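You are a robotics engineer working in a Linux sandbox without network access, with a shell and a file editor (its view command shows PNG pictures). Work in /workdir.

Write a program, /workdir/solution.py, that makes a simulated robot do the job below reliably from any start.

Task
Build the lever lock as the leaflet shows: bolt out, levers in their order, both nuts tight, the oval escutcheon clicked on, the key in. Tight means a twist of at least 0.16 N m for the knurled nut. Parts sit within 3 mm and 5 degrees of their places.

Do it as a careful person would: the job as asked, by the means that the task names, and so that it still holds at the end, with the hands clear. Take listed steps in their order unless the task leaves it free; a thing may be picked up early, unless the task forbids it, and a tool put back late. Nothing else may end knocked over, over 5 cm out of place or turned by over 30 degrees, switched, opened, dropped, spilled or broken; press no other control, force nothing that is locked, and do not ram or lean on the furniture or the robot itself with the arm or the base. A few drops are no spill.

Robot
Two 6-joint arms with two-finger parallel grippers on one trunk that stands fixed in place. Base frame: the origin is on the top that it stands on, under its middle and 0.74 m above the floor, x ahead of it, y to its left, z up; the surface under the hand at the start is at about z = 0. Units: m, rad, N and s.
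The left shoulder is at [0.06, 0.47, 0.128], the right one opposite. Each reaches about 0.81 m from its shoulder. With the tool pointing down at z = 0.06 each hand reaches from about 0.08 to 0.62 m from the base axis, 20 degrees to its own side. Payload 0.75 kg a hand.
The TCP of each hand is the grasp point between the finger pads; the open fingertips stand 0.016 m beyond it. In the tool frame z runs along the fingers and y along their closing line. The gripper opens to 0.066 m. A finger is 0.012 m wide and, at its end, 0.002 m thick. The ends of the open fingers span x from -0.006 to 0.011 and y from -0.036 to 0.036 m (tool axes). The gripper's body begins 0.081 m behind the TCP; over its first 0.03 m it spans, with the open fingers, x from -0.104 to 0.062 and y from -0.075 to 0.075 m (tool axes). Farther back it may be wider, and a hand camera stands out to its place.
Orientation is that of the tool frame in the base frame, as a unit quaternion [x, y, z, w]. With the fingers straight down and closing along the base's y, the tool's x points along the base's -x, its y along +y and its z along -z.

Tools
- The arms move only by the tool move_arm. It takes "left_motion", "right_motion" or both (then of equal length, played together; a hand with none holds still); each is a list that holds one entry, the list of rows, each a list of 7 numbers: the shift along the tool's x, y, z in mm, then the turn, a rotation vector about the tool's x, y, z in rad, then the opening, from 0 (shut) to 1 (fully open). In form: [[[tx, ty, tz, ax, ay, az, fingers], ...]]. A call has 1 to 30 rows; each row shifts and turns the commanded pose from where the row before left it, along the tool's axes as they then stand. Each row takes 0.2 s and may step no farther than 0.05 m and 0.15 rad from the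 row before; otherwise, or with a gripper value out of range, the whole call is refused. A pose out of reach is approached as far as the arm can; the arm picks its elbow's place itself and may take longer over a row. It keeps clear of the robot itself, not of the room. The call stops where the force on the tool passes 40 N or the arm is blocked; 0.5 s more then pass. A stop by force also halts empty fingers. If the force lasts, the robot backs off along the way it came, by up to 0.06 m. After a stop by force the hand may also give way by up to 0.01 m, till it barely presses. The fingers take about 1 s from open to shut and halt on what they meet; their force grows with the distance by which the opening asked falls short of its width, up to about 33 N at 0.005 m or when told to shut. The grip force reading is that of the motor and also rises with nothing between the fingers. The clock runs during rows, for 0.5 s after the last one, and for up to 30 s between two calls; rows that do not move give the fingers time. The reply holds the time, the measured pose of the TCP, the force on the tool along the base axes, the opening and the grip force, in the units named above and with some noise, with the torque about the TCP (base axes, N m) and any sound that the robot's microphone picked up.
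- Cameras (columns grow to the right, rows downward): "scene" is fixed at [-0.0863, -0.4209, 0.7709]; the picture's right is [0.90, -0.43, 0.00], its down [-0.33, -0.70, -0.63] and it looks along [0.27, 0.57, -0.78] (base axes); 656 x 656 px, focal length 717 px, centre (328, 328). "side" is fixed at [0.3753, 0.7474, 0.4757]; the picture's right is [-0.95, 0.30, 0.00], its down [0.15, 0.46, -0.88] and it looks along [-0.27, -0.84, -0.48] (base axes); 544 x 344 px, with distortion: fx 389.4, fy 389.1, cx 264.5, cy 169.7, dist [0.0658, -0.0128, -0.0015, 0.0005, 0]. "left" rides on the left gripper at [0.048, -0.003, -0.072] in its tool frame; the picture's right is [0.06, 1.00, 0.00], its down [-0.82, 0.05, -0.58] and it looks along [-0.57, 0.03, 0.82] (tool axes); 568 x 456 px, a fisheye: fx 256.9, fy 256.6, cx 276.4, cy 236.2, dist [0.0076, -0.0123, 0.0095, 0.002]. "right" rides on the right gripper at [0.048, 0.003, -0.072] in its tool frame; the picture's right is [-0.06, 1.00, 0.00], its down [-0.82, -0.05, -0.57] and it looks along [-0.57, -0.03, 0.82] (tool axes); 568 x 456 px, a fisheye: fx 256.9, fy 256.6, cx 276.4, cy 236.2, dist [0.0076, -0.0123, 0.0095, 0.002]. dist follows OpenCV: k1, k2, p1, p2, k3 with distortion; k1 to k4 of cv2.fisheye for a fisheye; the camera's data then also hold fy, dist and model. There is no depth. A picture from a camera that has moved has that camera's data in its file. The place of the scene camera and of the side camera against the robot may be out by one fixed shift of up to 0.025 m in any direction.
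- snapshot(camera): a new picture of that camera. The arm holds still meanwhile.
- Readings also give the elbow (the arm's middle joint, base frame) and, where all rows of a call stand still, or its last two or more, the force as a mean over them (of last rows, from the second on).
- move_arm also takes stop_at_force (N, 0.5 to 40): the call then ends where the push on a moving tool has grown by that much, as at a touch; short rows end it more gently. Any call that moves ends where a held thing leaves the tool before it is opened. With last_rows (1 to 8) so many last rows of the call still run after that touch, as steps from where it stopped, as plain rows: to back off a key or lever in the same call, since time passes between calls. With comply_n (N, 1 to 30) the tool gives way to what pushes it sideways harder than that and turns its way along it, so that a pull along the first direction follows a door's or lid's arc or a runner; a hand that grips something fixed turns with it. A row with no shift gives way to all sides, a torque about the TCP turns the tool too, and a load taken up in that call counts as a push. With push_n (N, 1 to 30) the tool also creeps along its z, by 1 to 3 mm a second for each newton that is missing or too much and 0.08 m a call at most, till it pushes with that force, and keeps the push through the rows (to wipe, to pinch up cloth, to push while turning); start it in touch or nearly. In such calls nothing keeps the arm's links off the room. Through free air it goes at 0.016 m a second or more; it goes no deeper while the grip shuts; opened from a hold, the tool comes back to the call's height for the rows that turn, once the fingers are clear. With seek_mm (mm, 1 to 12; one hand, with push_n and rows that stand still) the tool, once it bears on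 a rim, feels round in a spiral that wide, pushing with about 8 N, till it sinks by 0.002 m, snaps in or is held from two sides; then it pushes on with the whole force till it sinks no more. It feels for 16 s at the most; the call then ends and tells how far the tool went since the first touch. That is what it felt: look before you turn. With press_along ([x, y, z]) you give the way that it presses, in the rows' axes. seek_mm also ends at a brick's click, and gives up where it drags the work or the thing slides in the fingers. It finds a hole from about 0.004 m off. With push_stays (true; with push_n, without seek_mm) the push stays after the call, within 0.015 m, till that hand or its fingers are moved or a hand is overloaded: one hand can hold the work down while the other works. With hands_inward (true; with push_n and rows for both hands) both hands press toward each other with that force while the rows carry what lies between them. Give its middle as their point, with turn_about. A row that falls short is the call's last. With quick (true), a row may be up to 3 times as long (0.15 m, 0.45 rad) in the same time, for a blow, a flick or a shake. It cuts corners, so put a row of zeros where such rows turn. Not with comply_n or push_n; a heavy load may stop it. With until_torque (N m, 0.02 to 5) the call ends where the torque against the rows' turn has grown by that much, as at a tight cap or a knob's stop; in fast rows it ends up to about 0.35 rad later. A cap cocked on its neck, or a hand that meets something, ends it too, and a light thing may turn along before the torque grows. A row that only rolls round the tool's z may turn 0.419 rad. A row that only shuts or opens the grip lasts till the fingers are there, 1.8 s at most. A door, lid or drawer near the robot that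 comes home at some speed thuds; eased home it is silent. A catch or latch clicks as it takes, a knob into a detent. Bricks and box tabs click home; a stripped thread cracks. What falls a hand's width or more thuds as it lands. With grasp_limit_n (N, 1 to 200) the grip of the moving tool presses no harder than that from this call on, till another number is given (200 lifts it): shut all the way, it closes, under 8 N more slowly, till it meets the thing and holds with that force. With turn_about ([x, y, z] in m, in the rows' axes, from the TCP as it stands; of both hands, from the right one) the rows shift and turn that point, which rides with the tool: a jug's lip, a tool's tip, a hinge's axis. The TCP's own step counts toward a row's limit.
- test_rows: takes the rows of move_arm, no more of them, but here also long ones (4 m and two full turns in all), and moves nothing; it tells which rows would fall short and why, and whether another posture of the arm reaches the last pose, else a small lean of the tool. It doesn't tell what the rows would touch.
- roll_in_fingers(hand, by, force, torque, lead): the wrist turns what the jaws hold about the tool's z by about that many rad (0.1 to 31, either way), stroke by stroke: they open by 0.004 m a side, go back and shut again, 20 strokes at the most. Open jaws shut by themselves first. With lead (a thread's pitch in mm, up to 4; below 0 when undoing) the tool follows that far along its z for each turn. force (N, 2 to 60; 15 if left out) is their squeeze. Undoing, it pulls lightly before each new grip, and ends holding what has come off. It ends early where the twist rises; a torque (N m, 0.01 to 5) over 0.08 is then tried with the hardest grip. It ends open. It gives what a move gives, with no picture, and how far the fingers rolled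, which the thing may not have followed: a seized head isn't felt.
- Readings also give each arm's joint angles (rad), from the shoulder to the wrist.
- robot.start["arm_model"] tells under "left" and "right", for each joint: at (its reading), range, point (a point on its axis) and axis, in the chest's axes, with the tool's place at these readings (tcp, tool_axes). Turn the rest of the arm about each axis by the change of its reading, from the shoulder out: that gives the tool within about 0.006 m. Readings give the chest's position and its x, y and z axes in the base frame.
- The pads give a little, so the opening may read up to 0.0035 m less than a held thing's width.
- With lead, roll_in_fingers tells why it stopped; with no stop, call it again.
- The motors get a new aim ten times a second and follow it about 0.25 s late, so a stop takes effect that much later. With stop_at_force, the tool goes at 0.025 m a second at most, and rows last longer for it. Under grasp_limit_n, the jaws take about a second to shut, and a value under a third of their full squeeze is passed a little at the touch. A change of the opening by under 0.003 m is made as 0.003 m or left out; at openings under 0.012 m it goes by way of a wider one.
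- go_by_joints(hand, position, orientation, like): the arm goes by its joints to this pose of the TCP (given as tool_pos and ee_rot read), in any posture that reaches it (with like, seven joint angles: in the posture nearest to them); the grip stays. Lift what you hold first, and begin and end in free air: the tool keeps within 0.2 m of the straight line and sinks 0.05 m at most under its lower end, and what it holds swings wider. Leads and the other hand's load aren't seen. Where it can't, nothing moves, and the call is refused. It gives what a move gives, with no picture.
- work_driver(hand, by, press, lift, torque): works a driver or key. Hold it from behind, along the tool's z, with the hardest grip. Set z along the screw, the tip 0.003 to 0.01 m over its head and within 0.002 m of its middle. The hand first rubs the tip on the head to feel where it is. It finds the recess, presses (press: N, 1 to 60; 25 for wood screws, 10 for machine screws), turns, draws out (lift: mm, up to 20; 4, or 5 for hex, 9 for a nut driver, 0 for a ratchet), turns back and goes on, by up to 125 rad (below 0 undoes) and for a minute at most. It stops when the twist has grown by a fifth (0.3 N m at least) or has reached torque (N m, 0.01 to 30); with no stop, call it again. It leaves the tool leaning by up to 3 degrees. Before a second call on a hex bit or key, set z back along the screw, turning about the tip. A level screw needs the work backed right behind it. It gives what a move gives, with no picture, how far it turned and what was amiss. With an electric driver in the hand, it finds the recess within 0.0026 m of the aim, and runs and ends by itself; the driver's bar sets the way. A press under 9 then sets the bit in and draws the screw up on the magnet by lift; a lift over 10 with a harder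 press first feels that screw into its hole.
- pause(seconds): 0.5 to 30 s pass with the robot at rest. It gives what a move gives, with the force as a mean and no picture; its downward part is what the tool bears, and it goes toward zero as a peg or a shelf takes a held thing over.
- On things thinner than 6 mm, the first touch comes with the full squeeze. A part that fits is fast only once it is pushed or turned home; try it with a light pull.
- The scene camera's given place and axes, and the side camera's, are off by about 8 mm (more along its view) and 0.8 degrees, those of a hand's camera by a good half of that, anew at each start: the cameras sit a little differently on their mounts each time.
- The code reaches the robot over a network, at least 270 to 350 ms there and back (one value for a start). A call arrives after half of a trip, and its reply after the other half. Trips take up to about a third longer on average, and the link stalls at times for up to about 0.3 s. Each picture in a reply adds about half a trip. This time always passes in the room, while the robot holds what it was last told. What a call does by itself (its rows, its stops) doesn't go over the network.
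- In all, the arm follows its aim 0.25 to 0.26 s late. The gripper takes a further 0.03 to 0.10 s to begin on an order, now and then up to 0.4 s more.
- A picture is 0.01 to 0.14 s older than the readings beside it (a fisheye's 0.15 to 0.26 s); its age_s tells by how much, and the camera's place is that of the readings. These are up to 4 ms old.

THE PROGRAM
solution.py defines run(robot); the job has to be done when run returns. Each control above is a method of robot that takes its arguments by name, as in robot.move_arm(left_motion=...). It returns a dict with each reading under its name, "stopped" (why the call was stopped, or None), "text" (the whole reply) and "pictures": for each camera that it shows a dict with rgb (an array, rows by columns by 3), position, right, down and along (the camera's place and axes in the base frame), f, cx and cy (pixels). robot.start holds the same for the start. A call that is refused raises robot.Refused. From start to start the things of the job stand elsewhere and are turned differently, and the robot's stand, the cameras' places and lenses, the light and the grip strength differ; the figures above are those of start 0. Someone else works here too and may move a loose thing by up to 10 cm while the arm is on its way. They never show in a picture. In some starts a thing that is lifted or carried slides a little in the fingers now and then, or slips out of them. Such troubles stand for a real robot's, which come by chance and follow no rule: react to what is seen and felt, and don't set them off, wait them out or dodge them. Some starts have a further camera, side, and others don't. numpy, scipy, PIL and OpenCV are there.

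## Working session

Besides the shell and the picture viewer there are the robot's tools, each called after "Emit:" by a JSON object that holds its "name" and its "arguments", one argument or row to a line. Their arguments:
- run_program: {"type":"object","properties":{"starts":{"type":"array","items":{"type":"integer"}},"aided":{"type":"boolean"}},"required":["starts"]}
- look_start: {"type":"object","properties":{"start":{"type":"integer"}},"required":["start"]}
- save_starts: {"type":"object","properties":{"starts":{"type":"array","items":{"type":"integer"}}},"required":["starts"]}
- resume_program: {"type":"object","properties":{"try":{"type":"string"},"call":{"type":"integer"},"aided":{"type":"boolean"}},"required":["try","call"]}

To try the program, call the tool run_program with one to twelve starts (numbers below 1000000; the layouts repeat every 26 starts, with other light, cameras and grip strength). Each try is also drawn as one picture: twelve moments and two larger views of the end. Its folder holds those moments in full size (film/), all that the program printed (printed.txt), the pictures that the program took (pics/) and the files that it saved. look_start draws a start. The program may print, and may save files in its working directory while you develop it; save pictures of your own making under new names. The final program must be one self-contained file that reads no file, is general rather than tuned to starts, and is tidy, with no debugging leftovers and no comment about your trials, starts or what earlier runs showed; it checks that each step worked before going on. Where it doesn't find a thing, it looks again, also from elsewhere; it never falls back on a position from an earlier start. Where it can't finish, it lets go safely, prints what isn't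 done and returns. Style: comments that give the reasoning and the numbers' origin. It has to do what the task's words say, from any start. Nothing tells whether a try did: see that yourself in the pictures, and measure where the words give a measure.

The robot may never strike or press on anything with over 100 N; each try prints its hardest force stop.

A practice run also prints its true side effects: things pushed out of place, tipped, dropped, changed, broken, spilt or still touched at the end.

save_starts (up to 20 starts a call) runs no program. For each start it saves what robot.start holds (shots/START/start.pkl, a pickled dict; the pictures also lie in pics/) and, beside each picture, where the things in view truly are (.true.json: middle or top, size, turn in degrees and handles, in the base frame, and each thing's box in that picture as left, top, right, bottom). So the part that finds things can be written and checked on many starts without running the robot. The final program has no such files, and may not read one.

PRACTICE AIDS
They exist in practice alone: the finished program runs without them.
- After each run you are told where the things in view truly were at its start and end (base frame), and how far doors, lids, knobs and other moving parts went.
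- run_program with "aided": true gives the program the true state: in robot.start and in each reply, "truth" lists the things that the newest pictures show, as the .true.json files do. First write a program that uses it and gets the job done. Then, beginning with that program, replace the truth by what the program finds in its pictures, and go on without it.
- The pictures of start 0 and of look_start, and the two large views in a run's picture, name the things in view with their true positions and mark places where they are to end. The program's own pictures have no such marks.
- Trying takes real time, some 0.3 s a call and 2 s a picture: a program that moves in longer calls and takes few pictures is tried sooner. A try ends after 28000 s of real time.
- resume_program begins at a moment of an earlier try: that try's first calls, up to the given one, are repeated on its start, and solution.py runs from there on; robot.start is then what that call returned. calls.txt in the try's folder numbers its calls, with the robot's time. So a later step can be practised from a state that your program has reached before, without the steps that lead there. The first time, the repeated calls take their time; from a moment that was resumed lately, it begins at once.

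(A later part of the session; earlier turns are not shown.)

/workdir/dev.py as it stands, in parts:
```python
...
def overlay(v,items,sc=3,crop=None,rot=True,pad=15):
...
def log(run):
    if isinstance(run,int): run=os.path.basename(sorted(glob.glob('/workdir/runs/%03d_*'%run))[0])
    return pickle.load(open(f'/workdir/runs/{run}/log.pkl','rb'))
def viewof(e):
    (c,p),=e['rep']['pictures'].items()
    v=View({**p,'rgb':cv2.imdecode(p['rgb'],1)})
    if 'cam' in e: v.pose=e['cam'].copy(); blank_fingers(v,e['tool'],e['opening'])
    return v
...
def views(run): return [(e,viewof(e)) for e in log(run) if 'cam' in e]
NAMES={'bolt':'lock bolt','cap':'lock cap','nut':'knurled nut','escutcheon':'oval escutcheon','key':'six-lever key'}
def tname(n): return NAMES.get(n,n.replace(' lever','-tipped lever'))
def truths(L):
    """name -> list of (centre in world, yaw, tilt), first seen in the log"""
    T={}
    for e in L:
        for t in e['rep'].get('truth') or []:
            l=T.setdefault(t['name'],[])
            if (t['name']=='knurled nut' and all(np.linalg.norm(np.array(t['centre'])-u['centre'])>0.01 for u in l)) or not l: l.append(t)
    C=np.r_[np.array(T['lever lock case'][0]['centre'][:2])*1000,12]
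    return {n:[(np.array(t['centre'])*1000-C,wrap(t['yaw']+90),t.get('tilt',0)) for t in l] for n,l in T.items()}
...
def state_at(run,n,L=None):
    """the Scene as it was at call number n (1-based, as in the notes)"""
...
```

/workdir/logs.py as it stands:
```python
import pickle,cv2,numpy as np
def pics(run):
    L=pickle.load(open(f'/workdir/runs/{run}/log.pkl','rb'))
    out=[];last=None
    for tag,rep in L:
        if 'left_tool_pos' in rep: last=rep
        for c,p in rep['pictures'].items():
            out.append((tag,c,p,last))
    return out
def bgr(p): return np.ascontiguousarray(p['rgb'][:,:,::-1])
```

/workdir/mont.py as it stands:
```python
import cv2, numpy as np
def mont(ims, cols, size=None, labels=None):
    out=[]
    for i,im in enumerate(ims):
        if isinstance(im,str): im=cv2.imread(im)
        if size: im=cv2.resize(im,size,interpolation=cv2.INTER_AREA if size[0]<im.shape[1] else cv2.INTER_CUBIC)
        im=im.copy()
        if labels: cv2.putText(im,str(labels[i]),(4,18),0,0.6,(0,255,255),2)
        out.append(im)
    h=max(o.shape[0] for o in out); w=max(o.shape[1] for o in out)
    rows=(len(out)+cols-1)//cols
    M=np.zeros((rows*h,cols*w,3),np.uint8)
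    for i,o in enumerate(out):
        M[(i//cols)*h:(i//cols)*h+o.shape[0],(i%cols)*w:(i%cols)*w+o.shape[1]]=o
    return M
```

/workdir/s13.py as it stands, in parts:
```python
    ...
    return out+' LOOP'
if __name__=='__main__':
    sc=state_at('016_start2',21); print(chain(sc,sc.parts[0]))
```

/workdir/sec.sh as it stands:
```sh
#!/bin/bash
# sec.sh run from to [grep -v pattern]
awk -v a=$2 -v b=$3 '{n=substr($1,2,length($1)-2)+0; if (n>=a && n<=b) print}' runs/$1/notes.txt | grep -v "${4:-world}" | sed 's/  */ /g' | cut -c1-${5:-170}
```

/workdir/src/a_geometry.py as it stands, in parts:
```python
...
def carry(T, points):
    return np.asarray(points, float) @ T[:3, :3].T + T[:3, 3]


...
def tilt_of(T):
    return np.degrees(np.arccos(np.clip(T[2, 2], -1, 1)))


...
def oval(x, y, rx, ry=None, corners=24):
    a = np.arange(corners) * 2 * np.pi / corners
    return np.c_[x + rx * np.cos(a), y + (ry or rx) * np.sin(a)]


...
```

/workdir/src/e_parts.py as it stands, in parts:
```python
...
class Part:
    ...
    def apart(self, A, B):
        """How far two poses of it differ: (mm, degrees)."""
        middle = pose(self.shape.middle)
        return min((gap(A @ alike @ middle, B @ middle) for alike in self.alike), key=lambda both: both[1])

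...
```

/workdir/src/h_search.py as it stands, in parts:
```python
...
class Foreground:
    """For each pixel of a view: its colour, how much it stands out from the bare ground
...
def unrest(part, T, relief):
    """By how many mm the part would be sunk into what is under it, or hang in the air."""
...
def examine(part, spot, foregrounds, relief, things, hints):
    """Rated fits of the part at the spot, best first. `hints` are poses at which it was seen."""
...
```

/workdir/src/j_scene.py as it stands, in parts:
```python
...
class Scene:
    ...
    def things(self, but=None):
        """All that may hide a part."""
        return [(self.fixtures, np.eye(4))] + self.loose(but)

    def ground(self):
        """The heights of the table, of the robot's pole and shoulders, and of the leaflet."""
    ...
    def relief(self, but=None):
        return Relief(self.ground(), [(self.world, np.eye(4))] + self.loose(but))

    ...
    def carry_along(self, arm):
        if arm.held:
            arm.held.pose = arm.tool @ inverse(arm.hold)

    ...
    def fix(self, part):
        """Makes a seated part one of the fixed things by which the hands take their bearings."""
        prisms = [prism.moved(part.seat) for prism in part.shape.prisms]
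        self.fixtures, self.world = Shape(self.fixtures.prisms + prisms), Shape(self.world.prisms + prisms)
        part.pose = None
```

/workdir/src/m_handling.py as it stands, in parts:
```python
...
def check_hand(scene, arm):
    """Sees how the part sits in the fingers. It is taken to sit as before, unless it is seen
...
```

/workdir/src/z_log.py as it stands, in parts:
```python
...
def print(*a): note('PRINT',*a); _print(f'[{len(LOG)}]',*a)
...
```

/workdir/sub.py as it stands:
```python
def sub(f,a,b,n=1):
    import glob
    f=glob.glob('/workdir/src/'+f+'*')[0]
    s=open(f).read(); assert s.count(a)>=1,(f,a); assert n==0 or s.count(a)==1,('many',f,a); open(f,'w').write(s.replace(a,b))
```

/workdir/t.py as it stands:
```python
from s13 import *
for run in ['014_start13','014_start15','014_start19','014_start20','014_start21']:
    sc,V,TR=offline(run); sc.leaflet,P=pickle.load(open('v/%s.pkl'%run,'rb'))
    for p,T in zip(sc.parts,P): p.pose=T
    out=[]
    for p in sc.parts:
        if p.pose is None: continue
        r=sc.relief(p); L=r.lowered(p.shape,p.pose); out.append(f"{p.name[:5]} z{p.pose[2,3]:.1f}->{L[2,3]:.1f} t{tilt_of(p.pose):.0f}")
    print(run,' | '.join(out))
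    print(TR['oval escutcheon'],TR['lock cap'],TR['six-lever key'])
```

```bash
cd /workdir && python3 - <<'E'
from sub import sub
sub('e_', "oval(0, 0, 22, 11), rounded_box", "oval(0, 0, 17, 7.5), rounded_box")
E
python3 t.py | grep -o "escut[^|]*"; cat src/b_view.py; cat s23.py | head -30
```

```text
escut z10.4->10.0 t0 
escut z10.1->10.0 t0 
escut z9.5->10.0 t0 
escut z10.6->10.0 t0 
escut z10.5->10.0 t0 

# --------------------------------------------------------------------------------------
# Pictures, and fitting a shape's edges to them
# --------------------------------------------------------------------------------------

class View:
    """One picture with its lens and the camera's pose (right, down, along)."""

    def __init__(self, picture):
        self.rgb = picture["rgb"].astype(np.float32)
        axes = np.column_stack([picture["right"], picture["down"], picture["along"]])
        self.pose = pose(1000 * np.asarray(picture["position"]), Rotation.from_matrix(axes).as_matrix())
        self.focal = np.array([picture["f"], picture.get("fy", picture["f"])])
        self.centre = np.array([picture["cx"], picture["cy"]])
        self.fisheye = picture.get("model") == "fisheye"
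        self.dist = np.asarray(picture.get("dist", np.zeros(5)), float)
        self.smoothed = cv2.GaussianBlur(self.rgb, (0, 0), 0.6)
        self.maps = {}
        self.free = np.ones(self.rgb.shape[:2], np.uint8)      # 0 where nothing can be seen
        if self.fisheye:
            self.free[:] = 0                                    # the lens fills a circle only
            cv2.circle(self.free, tuple(int(c) for c in self.centre), 272, 1, -1)
        self.free[:3] = self.free[-3:] = self.free[:, :3] = self.free[:, -3:] = 0

    @property
    def eye(self):
        return self.pose[:3, 3]

    def bend(self, angle):
        return angle * np.polyval(np.r_[self.dist[3::-1], 1], angle ** 2)

    def project(self, points):
        P = (np.asarray(points, float) - self.eye) @ self.pose[:3, :3]
        if self.fisheye:
            r = np.maximum(np.hypot(P[..., 0], P[..., 1]), 1e-9)
            flat = P[..., :2] * (self.bend(np.minimum(np.arctan2(r, P[..., 2]), 1.6)) / r)[..., None]
        else:
            flat = P[..., :2] / np.maximum(P[..., 2:], 1e-3)
            r2 = np.minimum((flat ** 2).sum(-1, keepdims=True), 2)
            flat = flat * (1 + self.dist[0] * r2 + self.dist[1] * r2 ** 2)
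        return flat * self.focal + self.centre

    def rays(self, pixels):
        flat = (np.asarray(pixels, float) - self.centre) / self.focal
        r = np.maximum(np.linalg.norm(flat, axis=-1, keepdims=True), 1e-9)
        if self.fisheye:
            table = np.linspace(0, 1.6, 400)
            angle = np.interp(r, self.bend(table), table)
        else:
            table = np.linspace(0, 1.4, 400)
            angle = np.arctan(np.interp(r, table * (1 + self.dist[0] * table ** 2 + self.dist[1] * table ** 4), table))
        return np.concatenate([flat / r * np.sin(angle), np.cos(angle)], -1) @ self.pose[:3, :3].T

    def on_level(self, pixels, z):
        rays = self.rays(pixels)
        return self.eye + rays * (z - self.eye[2]) / np.minimum(rays[..., 2:], -1e-3)

    def sample(self, image, pixels, how=cv2.INTER_LINEAR):
        grid = np.asarray(pixels, np.float32)
        flat = grid.reshape(len(grid), -1, 2)
        return cv2.remap(image, flat, None, how).reshape(grid.shape[:-1] + image.shape[2:])

    def is_free(self, pixels):
        return self.sample(self.free, pixels, cv2.INTER_NEAREST) > 0

    def edge_maps(self, spread):
        """Edge strength (0 to 255) in eight directions, each widened by `spread` pixels."""
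        if spread not in self.maps:
            level = self.smoothed.mean(2) + 40
            gx, gy = (cv2.Sobel(self.smoothed, cv2.CV_32F, i, 1 - i, scale=1 / 8) / level[..., None]
                      for i in (1, 0))
            xx, xy, yy = (gx * gx).mean(2), (gx * gy).mean(2), (gy * gy).mean(2)
            strength = np.sqrt(np.hypot(xx - yy, 2 * xy))
            strength = strength ** 2 / (strength ** 2 + 0.035 ** 2) * self.free
            angle = np.arctan2(2 * xy, xx - yy)
            maps = []
            for k in range(8):
                along = strength * np.maximum(np.cos(angle - k * np.pi / 4), 0) ** 2
                maps.append(cv2.GaussianBlur(widen(along.astype(np.float32), spread), (0, 0), 0.4 + spread / 2))
            self.maps[spread] = (255 * np.array(maps) + 0.5).astype(np.uint8)
        return self.maps[spread]

    def outline(self, shape, T, others=()):
        """The shape's visible samples: their indices, pixels, normals in the picture and weights."""
        index = np.flatnonzero(shape.seen_from(carry(inverse(T), self.eye)))
        points = carry(T, shape.points[index])
        pixels = self.project(points)
        keep = self.is_free(pixels) if len(index) else np.zeros(0, bool)
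        lifted = points + 0.5 * unit(self.eye - points)
        for other, place in others:
            back = inverse(place)
            keep[keep] = ~other.hides(carry(back, lifted[keep]), carry(back, self.eye))
        index, points, pixels = index[keep], points[keep], pixels[keep]
        tangents = shape.tangents[index] @ T[:3, :3].T
        along = unit(self.project(points + 0.2 * tangents) - pixels)
        broadside = np.linalg.norm(np.cross(tangents, unit(self.eye - points)), axis=1)
        return index, pixels, along[:, ::-1] * (1, -1), shape.weights[index] * broadside

    def matches(self, outline, slides, spread):
        """For each slide of an outline over the picture (one for all its samples, or one for
        each), the weight of the samples that lie on edges."""
        _, pixels, normals, weights = outline
        maps, stride = self.edge_maps(spread), len(pixels) // 200 + 1
        way = np.round(np.arctan2(normals[::stride, 1], normals[::stride, 0]) * 8 / np.pi).astype(int) % 8
        at = np.round(pixels[::stride] + slides.reshape(len(slides), -1, 2)[:, ::stride]).astype(int)
        at = np.clip(at, 0, (maps.shape[2] - 1, maps.shape[1] - 1))
        return maps[way, at[..., 1], at[..., 0]] @ weights[::stride] * stride / 255

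    def trace(self, pixels, normals, reach):
        """Looks `reach` pixels to both sides of each pixel for the likeliest edge. Gives its
        offset, its strength (0 to 1) and which way it turns brighter."""
        steps = np.arange(-reach - 1.5, reach + 1.6, 0.5)
        along = normals[:, ::-1] * (1, -1)
        line = pixels[:, None] + normals[:, None] * steps[:, None]
        profile = sum(self.sample(self.smoothed, line + k * along[:, None]) for k in (-1, 0, 1)) / 3
        slope = profile[:, 2:] - profile[:, :-2]
        steep = np.sqrt((slope ** 2).mean(2))
        strength = steep / (profile[:, 1:-1].mean(2) + 40)
        strength = strength ** 2 / (strength ** 2 + 0.03 ** 2) * self.is_free(line[:, 1:-1])
        peak = (steep[:, 1:-1] >= steep[:, :-2]) & (steep[:, 1:-1] > steep[:, 2:])
        merit = peak * strength[:, 1:-1] * steep[:, 1:-1] ** 0.3 * np.exp(-(steps[2:-2] / (reach + 0.5)) ** 2)
        rows, best = np.arange(len(pixels)), merit.argmax(1) + 1
        left, mid, right = (steep[rows, best + k] for k in (-1, 0, 1))
        offset = steps[best + 1] + 0.25 * np.clip((right - left) / np.maximum(2 * mid - left - right, 1e-6), -1, 1)
        found = strength[rows, best] * (merit.max(1) > 0)
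        return offset, found, slope[rows, best].mean(1) / np.maximum(mid, 1e-6)

    def evidence(self, shape, T, others):
        """How many pixels more of the shape's edges are found than chance, which finds 0.4 of
        them, would give. Edges that fall together in the picture count once."""
        index, pixels, normals, weights = self.outline(shape, T, others)
        if not len(index):
            return 0.0
        offset, found, _ = self.trace(pixels, normals, 1.5)
        lengths = weights * shape.spacing * self.focal[0] / np.linalg.norm(carry(T, shape.points[index]) - self.eye, axis=1)
        apart = pixels[:, None] - pixels
        near = np.exp(-((apart * normals).sum(2) / 2.5) ** 2 - (cross2(apart, normals) / 5) ** 2) * (normals @ normals.T) ** 8
        crowd = near @ lengths / (5 * np.sqrt(np.pi))
        return (lengths / np.maximum(crowd, 1)) @ (found * np.exp(-(offset / 1.2) ** 2) - 0.4)


class Fit:
    """A fitted pose, its covariance, how much of the shape's visible edges was found there
    (0 to 1), and how many samples that rests on."""

    def __init__(self, T, cov, support=0.0, count=0.0):
        self.pose, self.cov, self.support, self.count = T, cov, support, count
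        self.rating = support


def fit(shape, start, views, cov, reaches=(4, 3, 2, 1.5), prior=None, others=()):
    """Moves the shape till its edges lie on those in the pictures. `cov` tells how far, in the
    shape's own axes, the pose is expected to differ from `prior`. A seventh unknown takes up
    glare, which makes bright faces look a fraction of a pixel wider all round."""
    T, glare = start, 0.0
    prior = start if prior is None else prior
    pull = np.eye(7) / 0.4 ** 2
    pull[:6, :6] = np.linalg.inv(cov)
    for reach in reaches:
        traces = []
        for view in views:
            index, pixels, normals, weights = view.outline(shape, T, others)
            if len(index):
                offset, found, sign = view.trace(pixels, normals, reach)
                aims = (pixels * normals).sum(1) + offset
                traces.append((view, shape.points[index], normals, aims, weights, found, sign))
        if not traces:
            return Fit(prior, cov)
        for _ in range(3):
            H, g = pull.copy(), -pull @ np.r_[as_step(inverse(prior) @ T), glare]
            support = count = 0.0
            for view, points, normals, aims, weights, found, sign in traces:
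                at = (view.project(carry(T, points + 0.05 * np.eye(4, 3)[:, None])) * normals).sum(2)
                across = (at[:3] - at[3]).T / 0.05
                J = np.c_[across, np.radians(np.cross(points, across)), -sign]
                miss = aims - at[3] + glare * sign
                # Neighbouring samples err together, so each counts as if it were off by a pixel.
                w = weights * found / (1 + (miss / (0.3 * reach + 0.1)) ** 2) ** 2
                H += J.T @ (J * w[:, None])
                g += J.T @ (w * miss)
                support += (weights * found * np.exp(-(miss / 1.2) ** 2)).sum()
                count += weights.sum()
            step = np.linalg.solve(H, g)
            T, glare = T @ as_pose(step[:6]), glare + step[6]
    return Fit(T, np.linalg.inv(H)[:6, :6], support / max(count, 1e-6), count)


def sweep(view, shape, poses, radius, spread=2, others=(), keep=4):
    """Slides the shape, at each of the poses, up to `radius` pixels over the picture. Gives the
    best (score, pose); a slide is taken as a swing of the pose about the camera."""
    steps = np.arange(-(radius // spread) * spread, radius + 1, spread)
    slides = grid(steps, steps, [0])[:, :2]
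    results = []
    for T in poses:
        outline = _, pixels, _, weights = view.outline(shape, T, others)
        if len(pixels) < 8:
            continue
        scores = view.matches(outline, slides, spread) / weights.sum()
        middle = pixels.mean(0)
        a, b = view.rays(np.array([middle, middle + slides[scores.argmax()]]))
        swing = pose(axes=Rotation.from_rotvec(np.cross(a, b)).as_matrix())
        results.append((scores.max(), pose(view.eye) @ swing @ pose(-view.eye) @ T))
    return sorted(results, key=lambda result: -result[0])[:keep]


def slide(views, shape, T, radius):
    """Slides the shape level by up to `radius` mm, in all views at once; gives the best (score, pose)."""
    steps = np.linspace(-radius, radius, 13)
    shifts, middle = grid(steps, steps, [0]), carry(T, shape.middle)
    scores, count = 0, 10
    for view in views:
        outline = view.outline(shape, T)
        if len(outline[0]):
            spread = int(np.clip(round(0.8 * radius / 6 * view.focal[0] / np.linalg.norm(view.eye - middle)), 1, 4))
            scores = scores + view.matches(outline, view.project(middle + shifts) - view.project(middle), spread)
            count += outline[3].sum()
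    return np.max(scores) / count, pose(shifts[np.argmax(scores)]) @ T
# ratings of the key in its holder, from saved surveys
from dev import *
for run in sys.argv[1:]:
    L=log(run); n=[i for i,e in enumerate(L) if e['tag']][0]
    sc=state_at(run,n,L); sc.leaflet=[e['leaflet'] for e in L if e.get('leaflet') is not None][0]
    F=[Foreground(viewof(e),sc.ground()) for e in L[:n] if 'cam' in e]
    k=sc.parts[-1]; k.pose=None
    fs=examine(k,np.r_[HOLDER,40.],F,sc.relief(),sc.things(),[])
    print(run,[(round(f.rating,2),round(f.support,2),in_holder(k,f.pose)) for f in fs[:3]],as_step(fs[0].pose),flush=True)
```

```bash
cd /workdir && cat > s24.py <<'E'
# replay examine with upset on logged snapshots
from dev import *
import time
def rep(run,name,ns,upset=True,L=None):
    L=L or log(run); sc=state_at(run,ns[0],L); p=[p for p in sc.parts if p.name==name][0]; p.upset=upset
    if name in('escutcheon','key'): sc.fix(sc.parts[9]) if sc.parts[9].pose is None or True else 0
    F=[]
    for n in ns:
        e=L[n-1]; F.append(Foreground(viewof(e),sc.ground()))
        T=[t for t in e['rep']['truth'] if t['name']==tname(name)]
        C=[t for x in L for t in x['rep'].get('truth') or [] if t['name']=='lever lock case'][0]
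        m=np.array(T[0]['centre'])*1000-np.r_[np.array(C['centre'][:2])*1000,12]
        t0=time.time(); hint=p.pose
        spot=carry(hint,p.mark) if hint is not None and np.linalg.norm(p.middle-m)<25 else m
        fs=examine(p,spot,F,sc.relief(p),sc.things(p),[hint] if hint is not None else [])
        b=fs[0]; rv=[f for f in fs if p.apart(f.pose,b.pose)[1]>30][:1]
        print(run,n,name,'true',m.round(),T[0]['tilt'],'| best',round(b.rating,2),round(b.support,2),'t%.0f'%tilt_of(b.pose),(carry(b.pose,p.shape.middle)-m).round(1),'rival',[(round(f.rating,2),int(tilt_of(f.pose))) for f in rv],'%.0fs'%(time.time()-t0),flush=True)
    return fs,sc,p
if __name__=='__main__':
    rep(sys.argv[1],sys.argv[2],[int(a) for a in sys.argv[3].split(',')])
E
(for n in 663 667 669 628 639 641; do python3 s24.py 021_start44 escutcheon $n; done > o1 2>&1 &
for r in 27:405:470 40:270:320 56:245:290; do IFS=: read s a b <<< $r; ./sec.sh 021_start$s $a $b 'move|world|grip' 150 | grep -E "examine|inspect|PRINT|search" | head -8; done; wait; cat o1)
```

```text
[412] PRINT Trouble: the left hand was stopped on its way
[416] examine cap at [ -1. -64. 3.] 1 [(0.32, 0), (-0.1, 0), (-0.1, 0), (-0.79, 0)] 
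[419] examine cap at [ -1. -64. 3.] 2 [(0.23, 0), (0.17, 0), (-0.23, 0), (-0.81, 0)] 
[419] inspect cap False [ -0.8 -64.4 8. ] y-0 t0
[427] examine cap at [ -18. -112. 6.] 3 [(0.68, 8), (0.33, 2), (-0.45, 0)] 
[427] search cap [ -3.6 -113.8 16. ] y-0 t8
[429] examine cap at [ -4. -113. 11.] 1 [(0.25, 0), (0.08, 1), (-0.35, 1)] 
[432] examine cap at [ -4. -113. 11.] 2 [(0.29, 1), (0.04, 0), (-0.04, 4)] 
[276] PRINT Trouble: the left hand was stopped
[282] examine green lever at [-82. 238. 13.] 1 [(-0.31, 0), (-0.34, 0), (-0.39, 0), (-0.67, 0)] | err [ 5.2 -82.2 9.5] yaw 74.2 tilt 0.1/20
[282] inspect green lever False [-82.1 250.8 11.4] y-0 t0
[290] examine green lever at [-100. 294. 6.] 3 [(0.61, 0), (0.6, 21), (0.6, 21), (0.58, 20)] | err [-0. -0.4 0.5] yaw -1.8 tilt 0.2/20
[290] search green lever [-110. 306.6 1.5] y33 t0
[290] inspect green lever False [-110. 306.6 1.5] y33 t0
[290] examine green lever at [-100. 294. 6.] 3 [(0.61, 0), (0.6, 21), (0.6, 21), (0.58, 20)] | err [-0. -0.4 0.5] yaw -1.8 tilt 0.2/20
[290] examine green lever at [-100. 294. 6.] 3 [(0.61, 0), (0.6, 21), (0.6, 21), (0.58, 20)] | err [-0. -0.4 0.5] yaw -1.8 tilt 0.2/20
[247] PRINT Trouble: the left hand was stopped
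[253] examine green lever at [-81. 238. 13.] 1 [(0.41, 0), (0.4, 0), (0.27, 0), (0.07, 0)] | err [-6.8 -7.9 0.8] yaw -8.4 tilt 0.2/16
[253] inspect green lever False [-81.5 250.8 11.3] y1 t0
[261] examine green lever at [-80. 262. 6.] 3 [(1.06, 0), (1.06, 0), (1.05, 1), (0.91, 11)] | err [-1. -0.3 2.3] yaw -0.3 tilt 1.0/16
[261] search green lever [-77. 273.7 12.3] y-20 t0
[264] examine green lever at [-81. 261. 14.] 1 [(0.83, 0), (0.79, 0), (0.47, 7), (0.47, 0)] | err [-1.1 -0.5 0.6] yaw -2.6 tilt 0.3/16
[264] inspect green lever True [-77.1 273.5 10.6] y-23 t0
[264] PRINT Trouble: no way to take the green lever
021_start44 663 escutcheon true [-90. -85.   2.] 180 | best 1.2 0.95 t176 [-0.4  0.5  1.5] rival [(np.float64(1.19), 13)] 1s
021_start44 667 escutcheon true [-90. -85.   2.] 180 | best 1.25 0.88 t6 [0.7 0.3 2.8] rival [(np.float64(1.13), 175)] 1s
021_start44 669 escutcheon true [-90. -85.   2.] 180 | best 1.18 0.87 t5 [0.9 0.  3.2] rival [(np.float64(1.07), 176)] 1s
021_start44 628 escutcheon true [-106. -135.   12.] 0 | best 1.33 0.95 t0 [-0.2  0.2 -0.2] rival [(np.float64(1.05), 179)] 1s
021_start44 639 escutcheon true [ -80. -101.    2.] 0 | best 1.37 0.96 t0 [ 0.3  0.2 -0.1] rival [(np.float64(1.15), 166)] 1s
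021_start44 641 escutcheon true [ -80. -101.    2.] 0 | best 1.36 0.95 t1 [ 0.2  0.4 -0.1] rival [(np.float64(1.05), 172)] 1s
```

```bash
cd /workdir && cat > t.py <<'E'
from s24 import *
L=log('021_start44'); ims=[]
for n in (667,669,639):
    fs,sc,p=rep('021_start44','escutcheon',[n],True,L); v=viewof(L[n-1])
    up=[f for f in fs if tilt_of(f.pose)<90][0]; dn=[f for f in fs if tilt_of(f.pose)>90][0]
    print([(round(f.rating,2),round(f.support,2),int(tilt_of(f.pose)),round(carry(f.pose,p.shape.middle)[2],1),round(unrest(p,f.pose,sc.relief(p)),1)) for f in fs[:8]])
    a=overlay(v,[(p.shape,up.pose)],4,True); b=overlay(v,[(p.shape,dn.pose)],4,True)
    ims+=[cv2.resize(x,(480,int(480*x.shape[0]/x.shape[1]))) for x in (a,b)]
H=max(i.shape[0] for i in ims); ims=[cv2.copyMakeBorder(i,0,H-i.shape[0],0,0,0) for i in ims]
cv2.imwrite('v/a.png',np.vstack([np.hstack(ims[0::2]),np.hstack(ims[1::2])]))
E
python3 t.py
```

```text
021_start44 667 escutcheon true [-90. -85.   2.] 180 | best 1.25 0.88 t6 [0.7 0.3 2.8] rival [(np.float64(1.13), 175)] 1s
[(np.float64(1.25), np.float64(0.88), 5, np.float64(4.8), np.float64(0.5)), (np.float64(1.24), np.float64(0.88), 4, np.float64(4.9), np.float64(1.0)), (np.float64(1.24), np.float64(0.88), 3, np.float64(5.0), np.float64(1.1)), (np.float64(1.19), np.float64(0.87), 1, np.float64(5.2), np.float64(1.8)), (np.float64(1.18), np.float64(0.85), 0, np.float64(3.3), np.float64(0.4)), (np.float64(1.13), np.float64(0.95), 175, np.float64(3.5), np.float64(0.2)), (np.float64(1.11), np.float64(0.95), 179, np.float64(2.4), 0), (np.float64(1.11), np.float64(0.95), 179, np.float64(2.3), 0)]
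021_start44 669 escutcheon true [-90. -85.   2.] 180 | best 1.18 0.87 t5 [0.9 0.  3.2] rival [(np.float64(1.07), 176)] 1s
[(np.float64(1.18), np.float64(0.87), 4, np.float64(5.2), np.float64(1.1)), (np.float64(1.15), np.float64(0.87), 3, np.float64(5.3), np.float64(1.6)), (np.float64(1.14), np.float64(0.86), 1, np.float64(5.5), np.float64(2.2)), (np.float64(1.07), np.float64(0.95), 176, np.float64(3.9), np.float64(0.8)), (np.float64(1.07), np.float64(0.95), 179, np.float64(3.0), np.float64(0.2)), (np.float64(1.06), np.float64(0.95), 179, np.float64(3.0), np.float64(0.2)), (np.float64(1.06), np.float64(0.95), 179, np.float64(3.0), np.float64(0.2)), (np.float64(1.05), np.float64(0.94), 174, np.float64(4.4), np.float64(0.9))]
021_start44 639 escutcheon true [ -80. -101.    2.] 0 | best 1.37 0.96 t0 [ 0.3  0.2 -0.1] rival [(np.float64(1.15), 166)] 1s
[(np.float64(1.37), np.float64(0.96), 0, np.float64(1.9), 0), (np.float64(1.37), np.float64(0.96), 0, np.float64(1.9), 0), (np.float64(1.37), np.float64(0.96), 0, np.float64(2.0), 0), (np.float64(1.37), np.float64(0.96), 0, np.float64(1.9), 0), (np.float64(1.37), np.float64(0.95), 1, np.float64(2.2), 0), (np.float64(1.37), np.float64(0.95), 1, np.float64(2.5), 0), (np.float64(1.36), np.float64(0.95), 1, np.float64(2.5), 0), (np.float64(1.15), np.float64(0.87), 166, np.float64(3.2), 0)]
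```

View /workdir/v/a.png

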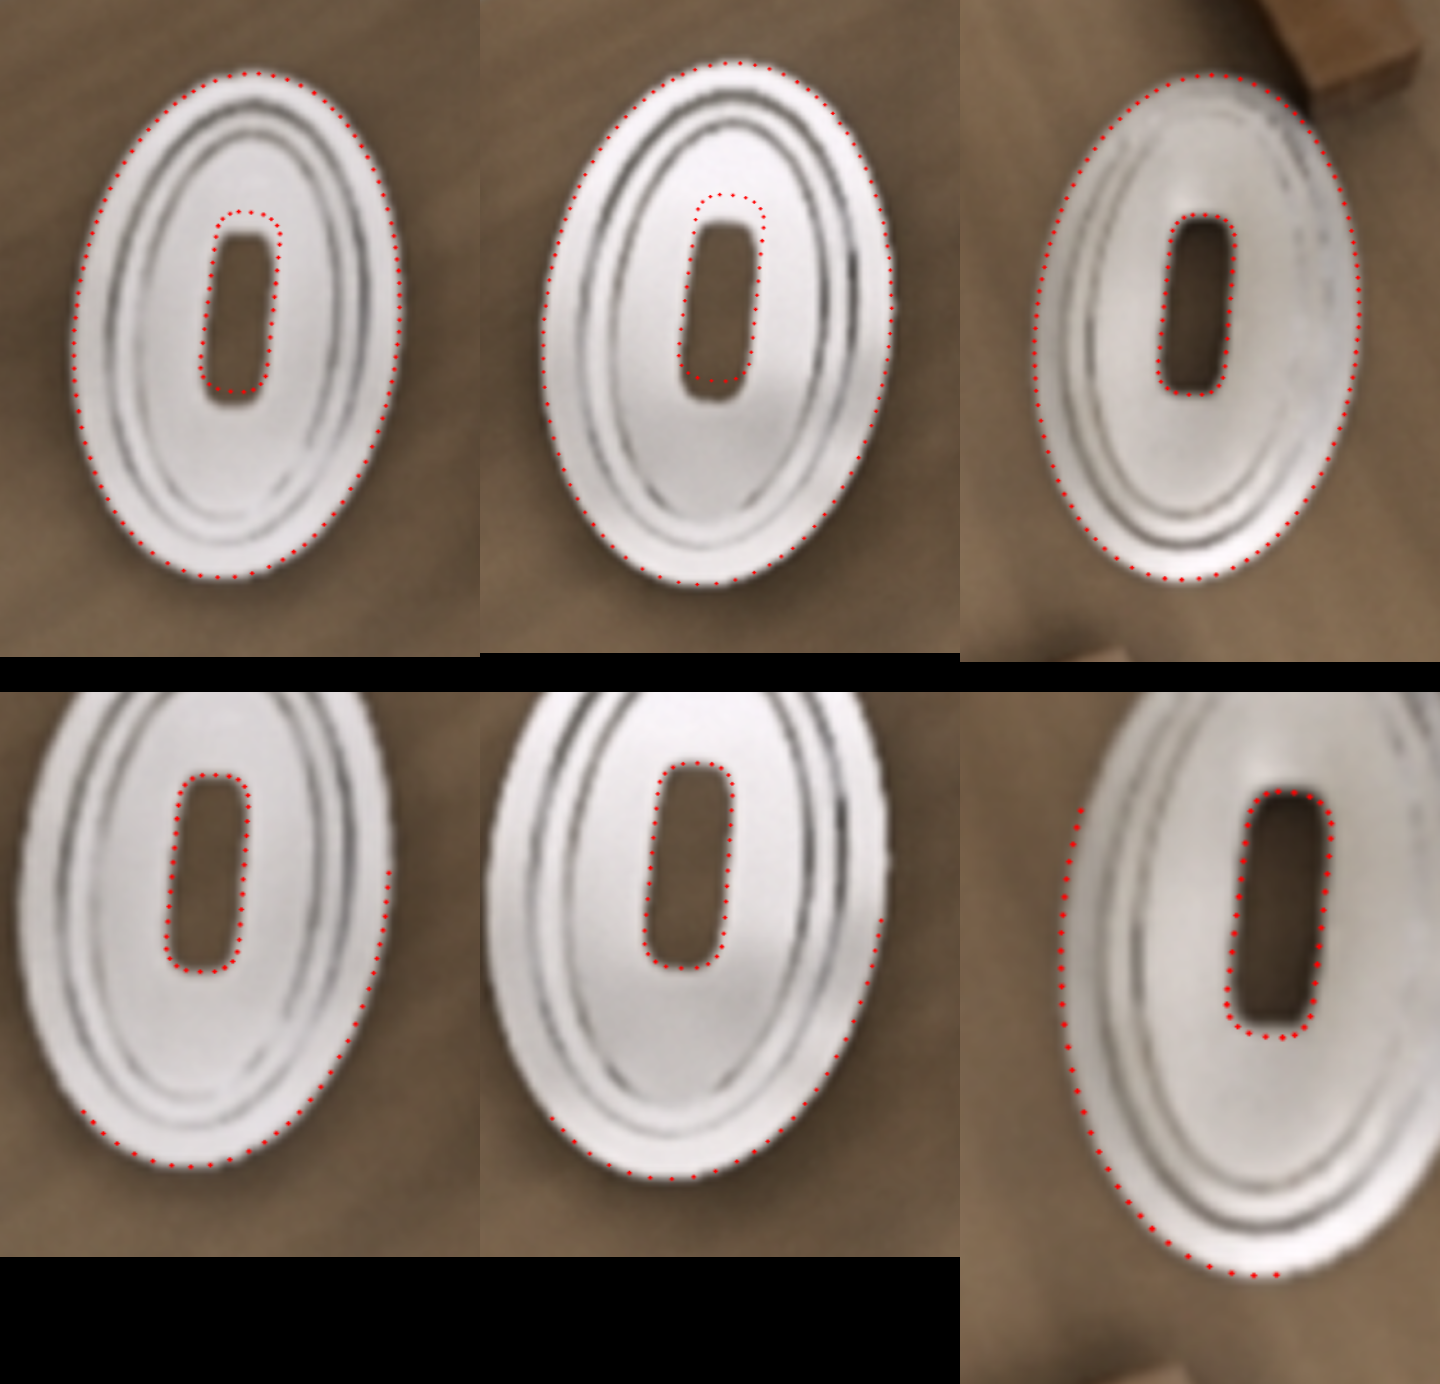

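```bash
cd /workdir && python3 - <<'E'
from sub import sub
sub('e_', """    lines = [((*a, z), (*b, z), side * Z) for ring, z in ((rim, 1), (slot, 3.5))
             for a, b in zip(ring, np.roll(ring, 1, 0)) for side in (1, -1)]""",
"""    lines = [((*a, z), (*b, z), out) for ring, z, out in ((rim, 1, Z), (rim, 0, -Z), (slot, 3.5, Z), (slot, 3.4, -Z))
             for a, b in zip(ring, np.roll(ring, 1, 0))]""")
E
(for n in 663 667 669 628 639 641; do python3 s24.py 021_start44 escutcheon $n; done > o1 2>&1 &
python3 s24.py 021_start27 cap 416,419; python3 s24.py 021_start27 cap 429,432;  python3 s24.py 021_start40 'green lever' 284,287,290; python3 s24.py 021_start56 'green lever' 253;python3 s24.py 021_start56 'green lever' 264 ; wait; cat o1)
```

```text
021_start27 416 cap true [  -4. -114.   19.] 12 | best 0.89 0.67 t11 [0.3 0.  1.5] rival [(np.float64(0.27), 9)] 2s
021_start27 419 cap true [  -4. -114.   19.] 12 | best 0.75 0.64 t11 [ 0.2 -0.   1.2] rival [(np.float64(0.18), 9)] 3s
021_start27 429 cap true [  -4. -114.   19.] 12 | best 0.99 0.73 t11 [0.3 0.2 1.3] rival [(np.float64(0.52), 22)] 1s
021_start27 432 cap true [  -4. -114.   19.] 12 | best 0.98 0.73 t11 [0.3 0.2 1.2] rival [(np.float64(0.4), 23)] 2s
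021_start40 284 green lever true [-110.  307.    1.] 20 | best 0.82 0.55 t28 [-0.5 -2.3 12.4] rival [(np.float64(0.69), 33)] 2s
021_start40 287 green lever true [-110.  307.    1.] 20 | best 0.64 0.61 t21 [-0.  -0.5  1.6] rival [(np.float64(0.53), 159)] 3s
021_start40 290 green lever true [-110.  307.    1.] 20 | best 0.65 0.59 t21 [ 0.1 -0.6  2.5] rival [(np.float64(0.55), 158)] 4s
021_start56 253 green lever true [-76. 274.  10.] 16 | best 0.88 0.92 t15 [-1.1  0.2  0.5] rival [(np.float64(0.65), 168)] 1s
021_start56 264 green lever true [-76. 274.  10.] 16 | best 0.87 0.92 t16 [-1.2  0.1  0.6] rival [(np.float64(0.74), 33)] 2s
021_start44 663 escutcheon true [-90. -85.   2.] 180 | best 1.38 0.96 t178 [-0.2  0.5  0. ] rival [(np.float64(1.19), 13)] 1s
021_start44 667 escutcheon true [-90. -85.   2.] 180 | best 1.36 0.97 t180 [0.6 0.1 0.5] rival [(np.float64(1.25), 5)] 1s
021_start44 669 escutcheon true [-90. -85.   2.] 180 | best 1.33 0.96 t175 [ 1.  -0.2  1.5] rival [(np.float64(1.18), 4)] 1s
021_start44 628 escutcheon true [-106. -135.   12.] 0 | best 1.33 0.95 t0 [-0.2  0.2 -0.2] rival [(np.float64(1.2), 179)] 1s
021_start44 639 escutcheon true [ -80. -101.    2.] 0 | best 1.37 0.96 t0 [ 0.3  0.2 -0.1] rival [(np.float64(1.3), 170)] 1s
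021_start44 641 escutcheon true [ -80. -101.    2.] 0 | best 1.36 0.95 t1 [ 0.2  0.4 -0.1] rival [(np.float64(1.22), 179)] 1s
```

```bash
cd /workdir && cat > s25.py <<'E'
# replay check_hand for the key
from dev import *
import time
for run in sys.argv[1:]:
    L=log(run); C=[t for x in L for t in x['rep'].get('truth') or [] if t['name']=='lever lock case']
    ns=[i+1 for i,e in enumerate(L) if e['tag']=='key' and e.get('hold') is not None]
    hold=anchor=None; last=-9; out=[]
    for n in ns[:40]:
        e=L[n-1]; sc=state_at(run,n,L); sc.fix(sc.parts[9]); k=sc.parts[-1]; arm=sc.left if e['hand']=='left' else sc.right
        if hold is None or any(x['tag']=='key' and 'cam' in x and x.get('hold') is None for x in L[last:n-1]): hold=anchor=e['hold']; first=True
        arm.held,arm.hold,arm.anchor,arm.width=k,hold,anchor,28; last=n
        v=viewof(e); sc.look=lambda a:(sc.carry_along(a),v)[1]
        t0=time.time()
        try: check_hand(sc,arm)
        except Trouble as t: out.append(f'{n} lost'); continue
        hold,anchor=arm.hold,arm.anchor
        if first: anchor=hold; first=False
        T=[t for t in e['rep']['truth'] if t['name']=='six-lever key']
        c=[t for t in e['rep']['truth'] if t['name']=='lever lock case'] or C
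        m=np.array(T[0]['centre'])*1000-np.r_[np.array(c[0]['centre'][:2])*1000,12] if T else np.zeros(3)
        old=[f for f in e['fits'] if f[0]==13]
        out.append(f"{n} t{tilt_of(k.pose):.0f}/{T[0]['tilt'] if T else -1}(old {tilt_of(old[0][1]) if old else -1:.0f}) e{np.hypot(*(k.middle-m)[:2]):.1f}")
    print(run,' | '.join(out),flush=True)
E
(python3 s25.py 021_start51 020_start0 020_start5 > o1 2>&1 & python3 s25.py 020_start6 020_start10 020_start11 021_start33; wait; cat o1)
```

```text
020_start6 194 t2/1(old 1) e2.6 | 196 t5/4(old 1) e2.2 | 201 t3/3(old 1) e2.7 | 203 t4/4(old 1) e1.7 | 206 t8/7(old 1) e0.4 | 209 t21/21(old 2) e1.1 | 211 t23/23(old 2) e0.7 | 214 t24/27(old 9) e2.6 | 218 t24/27(old 1) e8.8 | 220 t24/27(old 1) e8.6 | 222 t24/28(old 2) e7.3 | 224 t23/29(old 3) e8.8
020_start10 164 t4/3(old 0) e0.8 | 166 t4/4(old 1) e0.4 | 171 t4/4(old 1) e0.5 | 174 t4/4(old 0) e0.2 | 176 t4/4(old 1) e1.4 | 179 t1/8(old 1) e3.6 | 182 t2/12(old 14) e4.8 | 184 t1/12(old 14) e5.1 | 186 t13/6(old 1) e6.4 | 190 t15/6(old 1) e3.8 | 192 t16/6(old 0) e3.5 | 194 t15/5(old 0) e3.0 | 196 t16/5(old 1) e4.2 | 199 t18/7(old 0) e4.5 | 202 t19/11(old 0) e5.0 | 204 t19/11(old 1) e5.1 | 208 t19/11(old 1) e4.9 | 210 t19/10(old 1) e5.0 | 212 t20/11(old 1) e4.7 | 215 t22/21(old 1) e9.1 | 217 t25/23(old 6) e10.2 | 221 t22/25(old 3) e10.9 | 224 t22/25(old 3) e11.2 | 226 t22/25(old 3) e11.0 | 228 t19/24(old 0) e11.1 | 233 t20/24(old 1) e10.8 | 238 t19/24(old 1) e10.4 | 240 t20/24(old 0) e10.7 | 242 t20/24(old 0) e12.1 | 244 t19/25(old 1) e11.2 | 246 t20/29(old 14) e13.1 | 252 t34/47(old 0) e28.5
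020_start11 214 t0/2(old 0) e1.7 | 216 t1/2(old 1) e1.2 | 219 t1/2(old 1) e1.0 | 222 t0/1(old 0) e1.5 | 224 t0/3(old 1) e0.8 | 227 t1/3(old 1) e1.6 | 230 t1/3(old 1) e2.0 | 232 t2/3(old 2) e2.4 | 237 t1/4(old 1) e2.4 | 242 t3/5(old 1) e2.5 | 246 t2/5(old 0) e2.5 | 248 t1/7(old 1) e2.5 | 251 t2/8(old 2) e4.1 | 254 t1/9(old 1) e4.5 | 256 t2/10(old 1) e3.3 | 261 t0/10(old 0) e4.2 | 263 t1/10(old 0) e5.0 | 266 t1/10(old 0) e4.4 | 268 t1/11(old 1) e5.3 | 271 t2/15(old 2) e7.3 | 273 t3/18(old 3) e8.3 | 276 t4/19(old 2) e8.0 | 279 t5/20(old 2) e8.6 | 281 t4/20(old 2) e8.5 | 283 t6/21(old 0) e8.7 | 285 t4/21(old 0) e9.7 | 287 t6/21(old 0) e8.3 | 289 t5/21(old 0) e9.5 | 291 t5/42(old 3) e17.4 | 294 t3/47(old 1) e21.5
021_start33 602 t1/2(old 1) e2.1 | 604 t1/1(old 1) e0.2 | 609 t0/0(old 0) e0.2 | 611 t0/1(old 0) e0.7 | 613 t1/1(old 1) e1.0 | 615 t1/1(old 0) e0.6 | 620 t0/1(old 0) e0.6
021_start51 683 t3/2(old 1) e1.6 | 685 t3/2(old 2) e1.6 | 690 t1/1(old 1) e1.5 | 693 t1/0(old 0) e1.0 | 695 t2/3(old 1) e1.1 | 700 t2/6(old 2) e1.8 | 705 t1/16(old 2) e8.2 | 707 t16/16(old 2) e0.7 | 712 t19/18(old 0) e0.7 | 716 t18/17(old 1) e0.9 | 721 t19/18(old 1) e0.2 | 723 t19/19(old 1) e0.8 | 728 t21/21(old 1) e0.4 | 730 t21/22(old 1) e2.0 | 735 t22/24(old 2) e2.3 | 740 t22/28(old 10) e6.0 | 742 t22/28(old 11) e6.1 | 744 t22/23(old 7) e5.9 | 748 t24/23(old 1) e0.7 | 750 t23/23(old 2) e0.8 | 753 t23/23(old 2) e1.3 | 755 t24/23(old 1) e1.4 | 760 t25/25(old 2) e1.4 | 762 t27/27(old 9) e1.4 | 768 t36/36(old 18) e0.3 | 775 t33/34(old 23) e5.6 | 777 t33/34(old 23) e5.5 | 779 t19/26(old 1) e4.9 | 782 t20/25(old 1) e3.8 | 784 t23/25(old 0) e3.2 | 786 t23/25(old 1) e3.2 | 791 t25/26(old 0) e1.5 | 793 t24/33(old 5) e5.3 | 798 t25/30(old 3) e8.2 | 803 t26/29(old 7) e11.7 | 805 t26/29(old 8) e11.8 | 807 t28/28(old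 1) e3.5 | 812 t27/27(old 0) e3.0 | 814 t27/27(old 1) e3.1 | 816 t28/27(old 0) e0.6
020_start0 189 t0/4(old 0) e1.4 | 191 t1/4(old 1) e1.1 | 196 t0/3(old 0) e1.6 | 198 t1/3(old 1) e1.5 | 201 t2/4(old 1) e2.8 | 204 t2/5(old 1) e3.1 | 206 t1/5(old 1) e3.0 | 210 t1/5(old 1) e2.7 | 212 t1/5(old 0) e2.8 | 214 t2/6(old 0) e3.3 | 217 t2/8(old 1) e4.9 | 220 t4/10(old 1) e4.7 | 222 t4/10(old 2) e4.7 | 226 t8/8(old 0) e0.2 | 228 t7/9(old 1) e1.5 | 231 t14/20(old 1) e3.2 | 233 t16/22(old 6) e3.0 | 237 t23/21(old 1) e2.2 | 240 t24/22(old 1) e1.9 | 242 t24/22(old 1) e1.9 | 247 t24/22(old 2) e1.7 | 251 t23/21(old 1) e1.2 | 254 t24/21(old 1) e1.7 | 256 t25/21(old 1) e1.7 | 258 t25/22(old 1) e1.4 | 261 t24/22(old 1) e1.5 | 264 t24/22(old 1) e1.0 | 266 t26/22(old 1) e2.2 | 269 t26/22(old 1) e1.6 | 271 t26/22(old 1) e1.5 | 273 t26/22(old 1) e2.1 | 276 t26/22(old 1) e2.0 | 279 t26/22(old 1) e2.2 | 281 t26/22(old 1) e2.1 | 283 t26/22(old 2) e1.9 | 285 t25/22(old 1) e1.7 | 327 t87/90(old 89) e1.4 | 332 t87/90(old 90) e1.5 | 353 t90/90(old 90) e2.8 | 356 t90/89(old 90) e1.1
020_start5 255 t2/2(old 0) e1.7 | 257 t2/2(old 1) e0.6 | 262 t3/2(old 0) e1.1 | 267 t3/2(old 1) e0.6 | 272 t3/2(old 1) e0.2 | 274 t2/3(old 2) e1.5 | 277 t3/4(old 2) e0.6 | 280 t6/8(old 2) e0.8 | 282 t6/8(old 2) e0.7 | 285 t5/6(old 0) e0.6 | 287 t5/6(old 0) e0.6 | 289 t5/6(old 0) e0.5 | 291 t7/9(old 1) e3.2 | 294 t10/18(old 10) e3.9 | 299 t24/24(old 3) e3.6 | 301 t25/24(old 2) e4.2 | 304 t25/26(old 5) e7.9 | 308 t28/27(old 8) e11.8 | 310 t29/27(old 9) e12.0 | 312 t35/23(old 1) e12.1 | 315 t36/23(old 2) e12.7 | 317 t34/23(old 1) e12.1 | 321 t33/23(old 10) e12.1 | 323 t41/24(old 2) e12.2 | 325 t43/24(old 0) e12.6 | 328 t44/26(old 1) e13.5 | 331 t44/27(old 1) e11.5 | 333 t35/27(old 1) e4.8 | 335 t36/27(old 2) e3.7 | 337 t34/26(old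 3) e3.6
```

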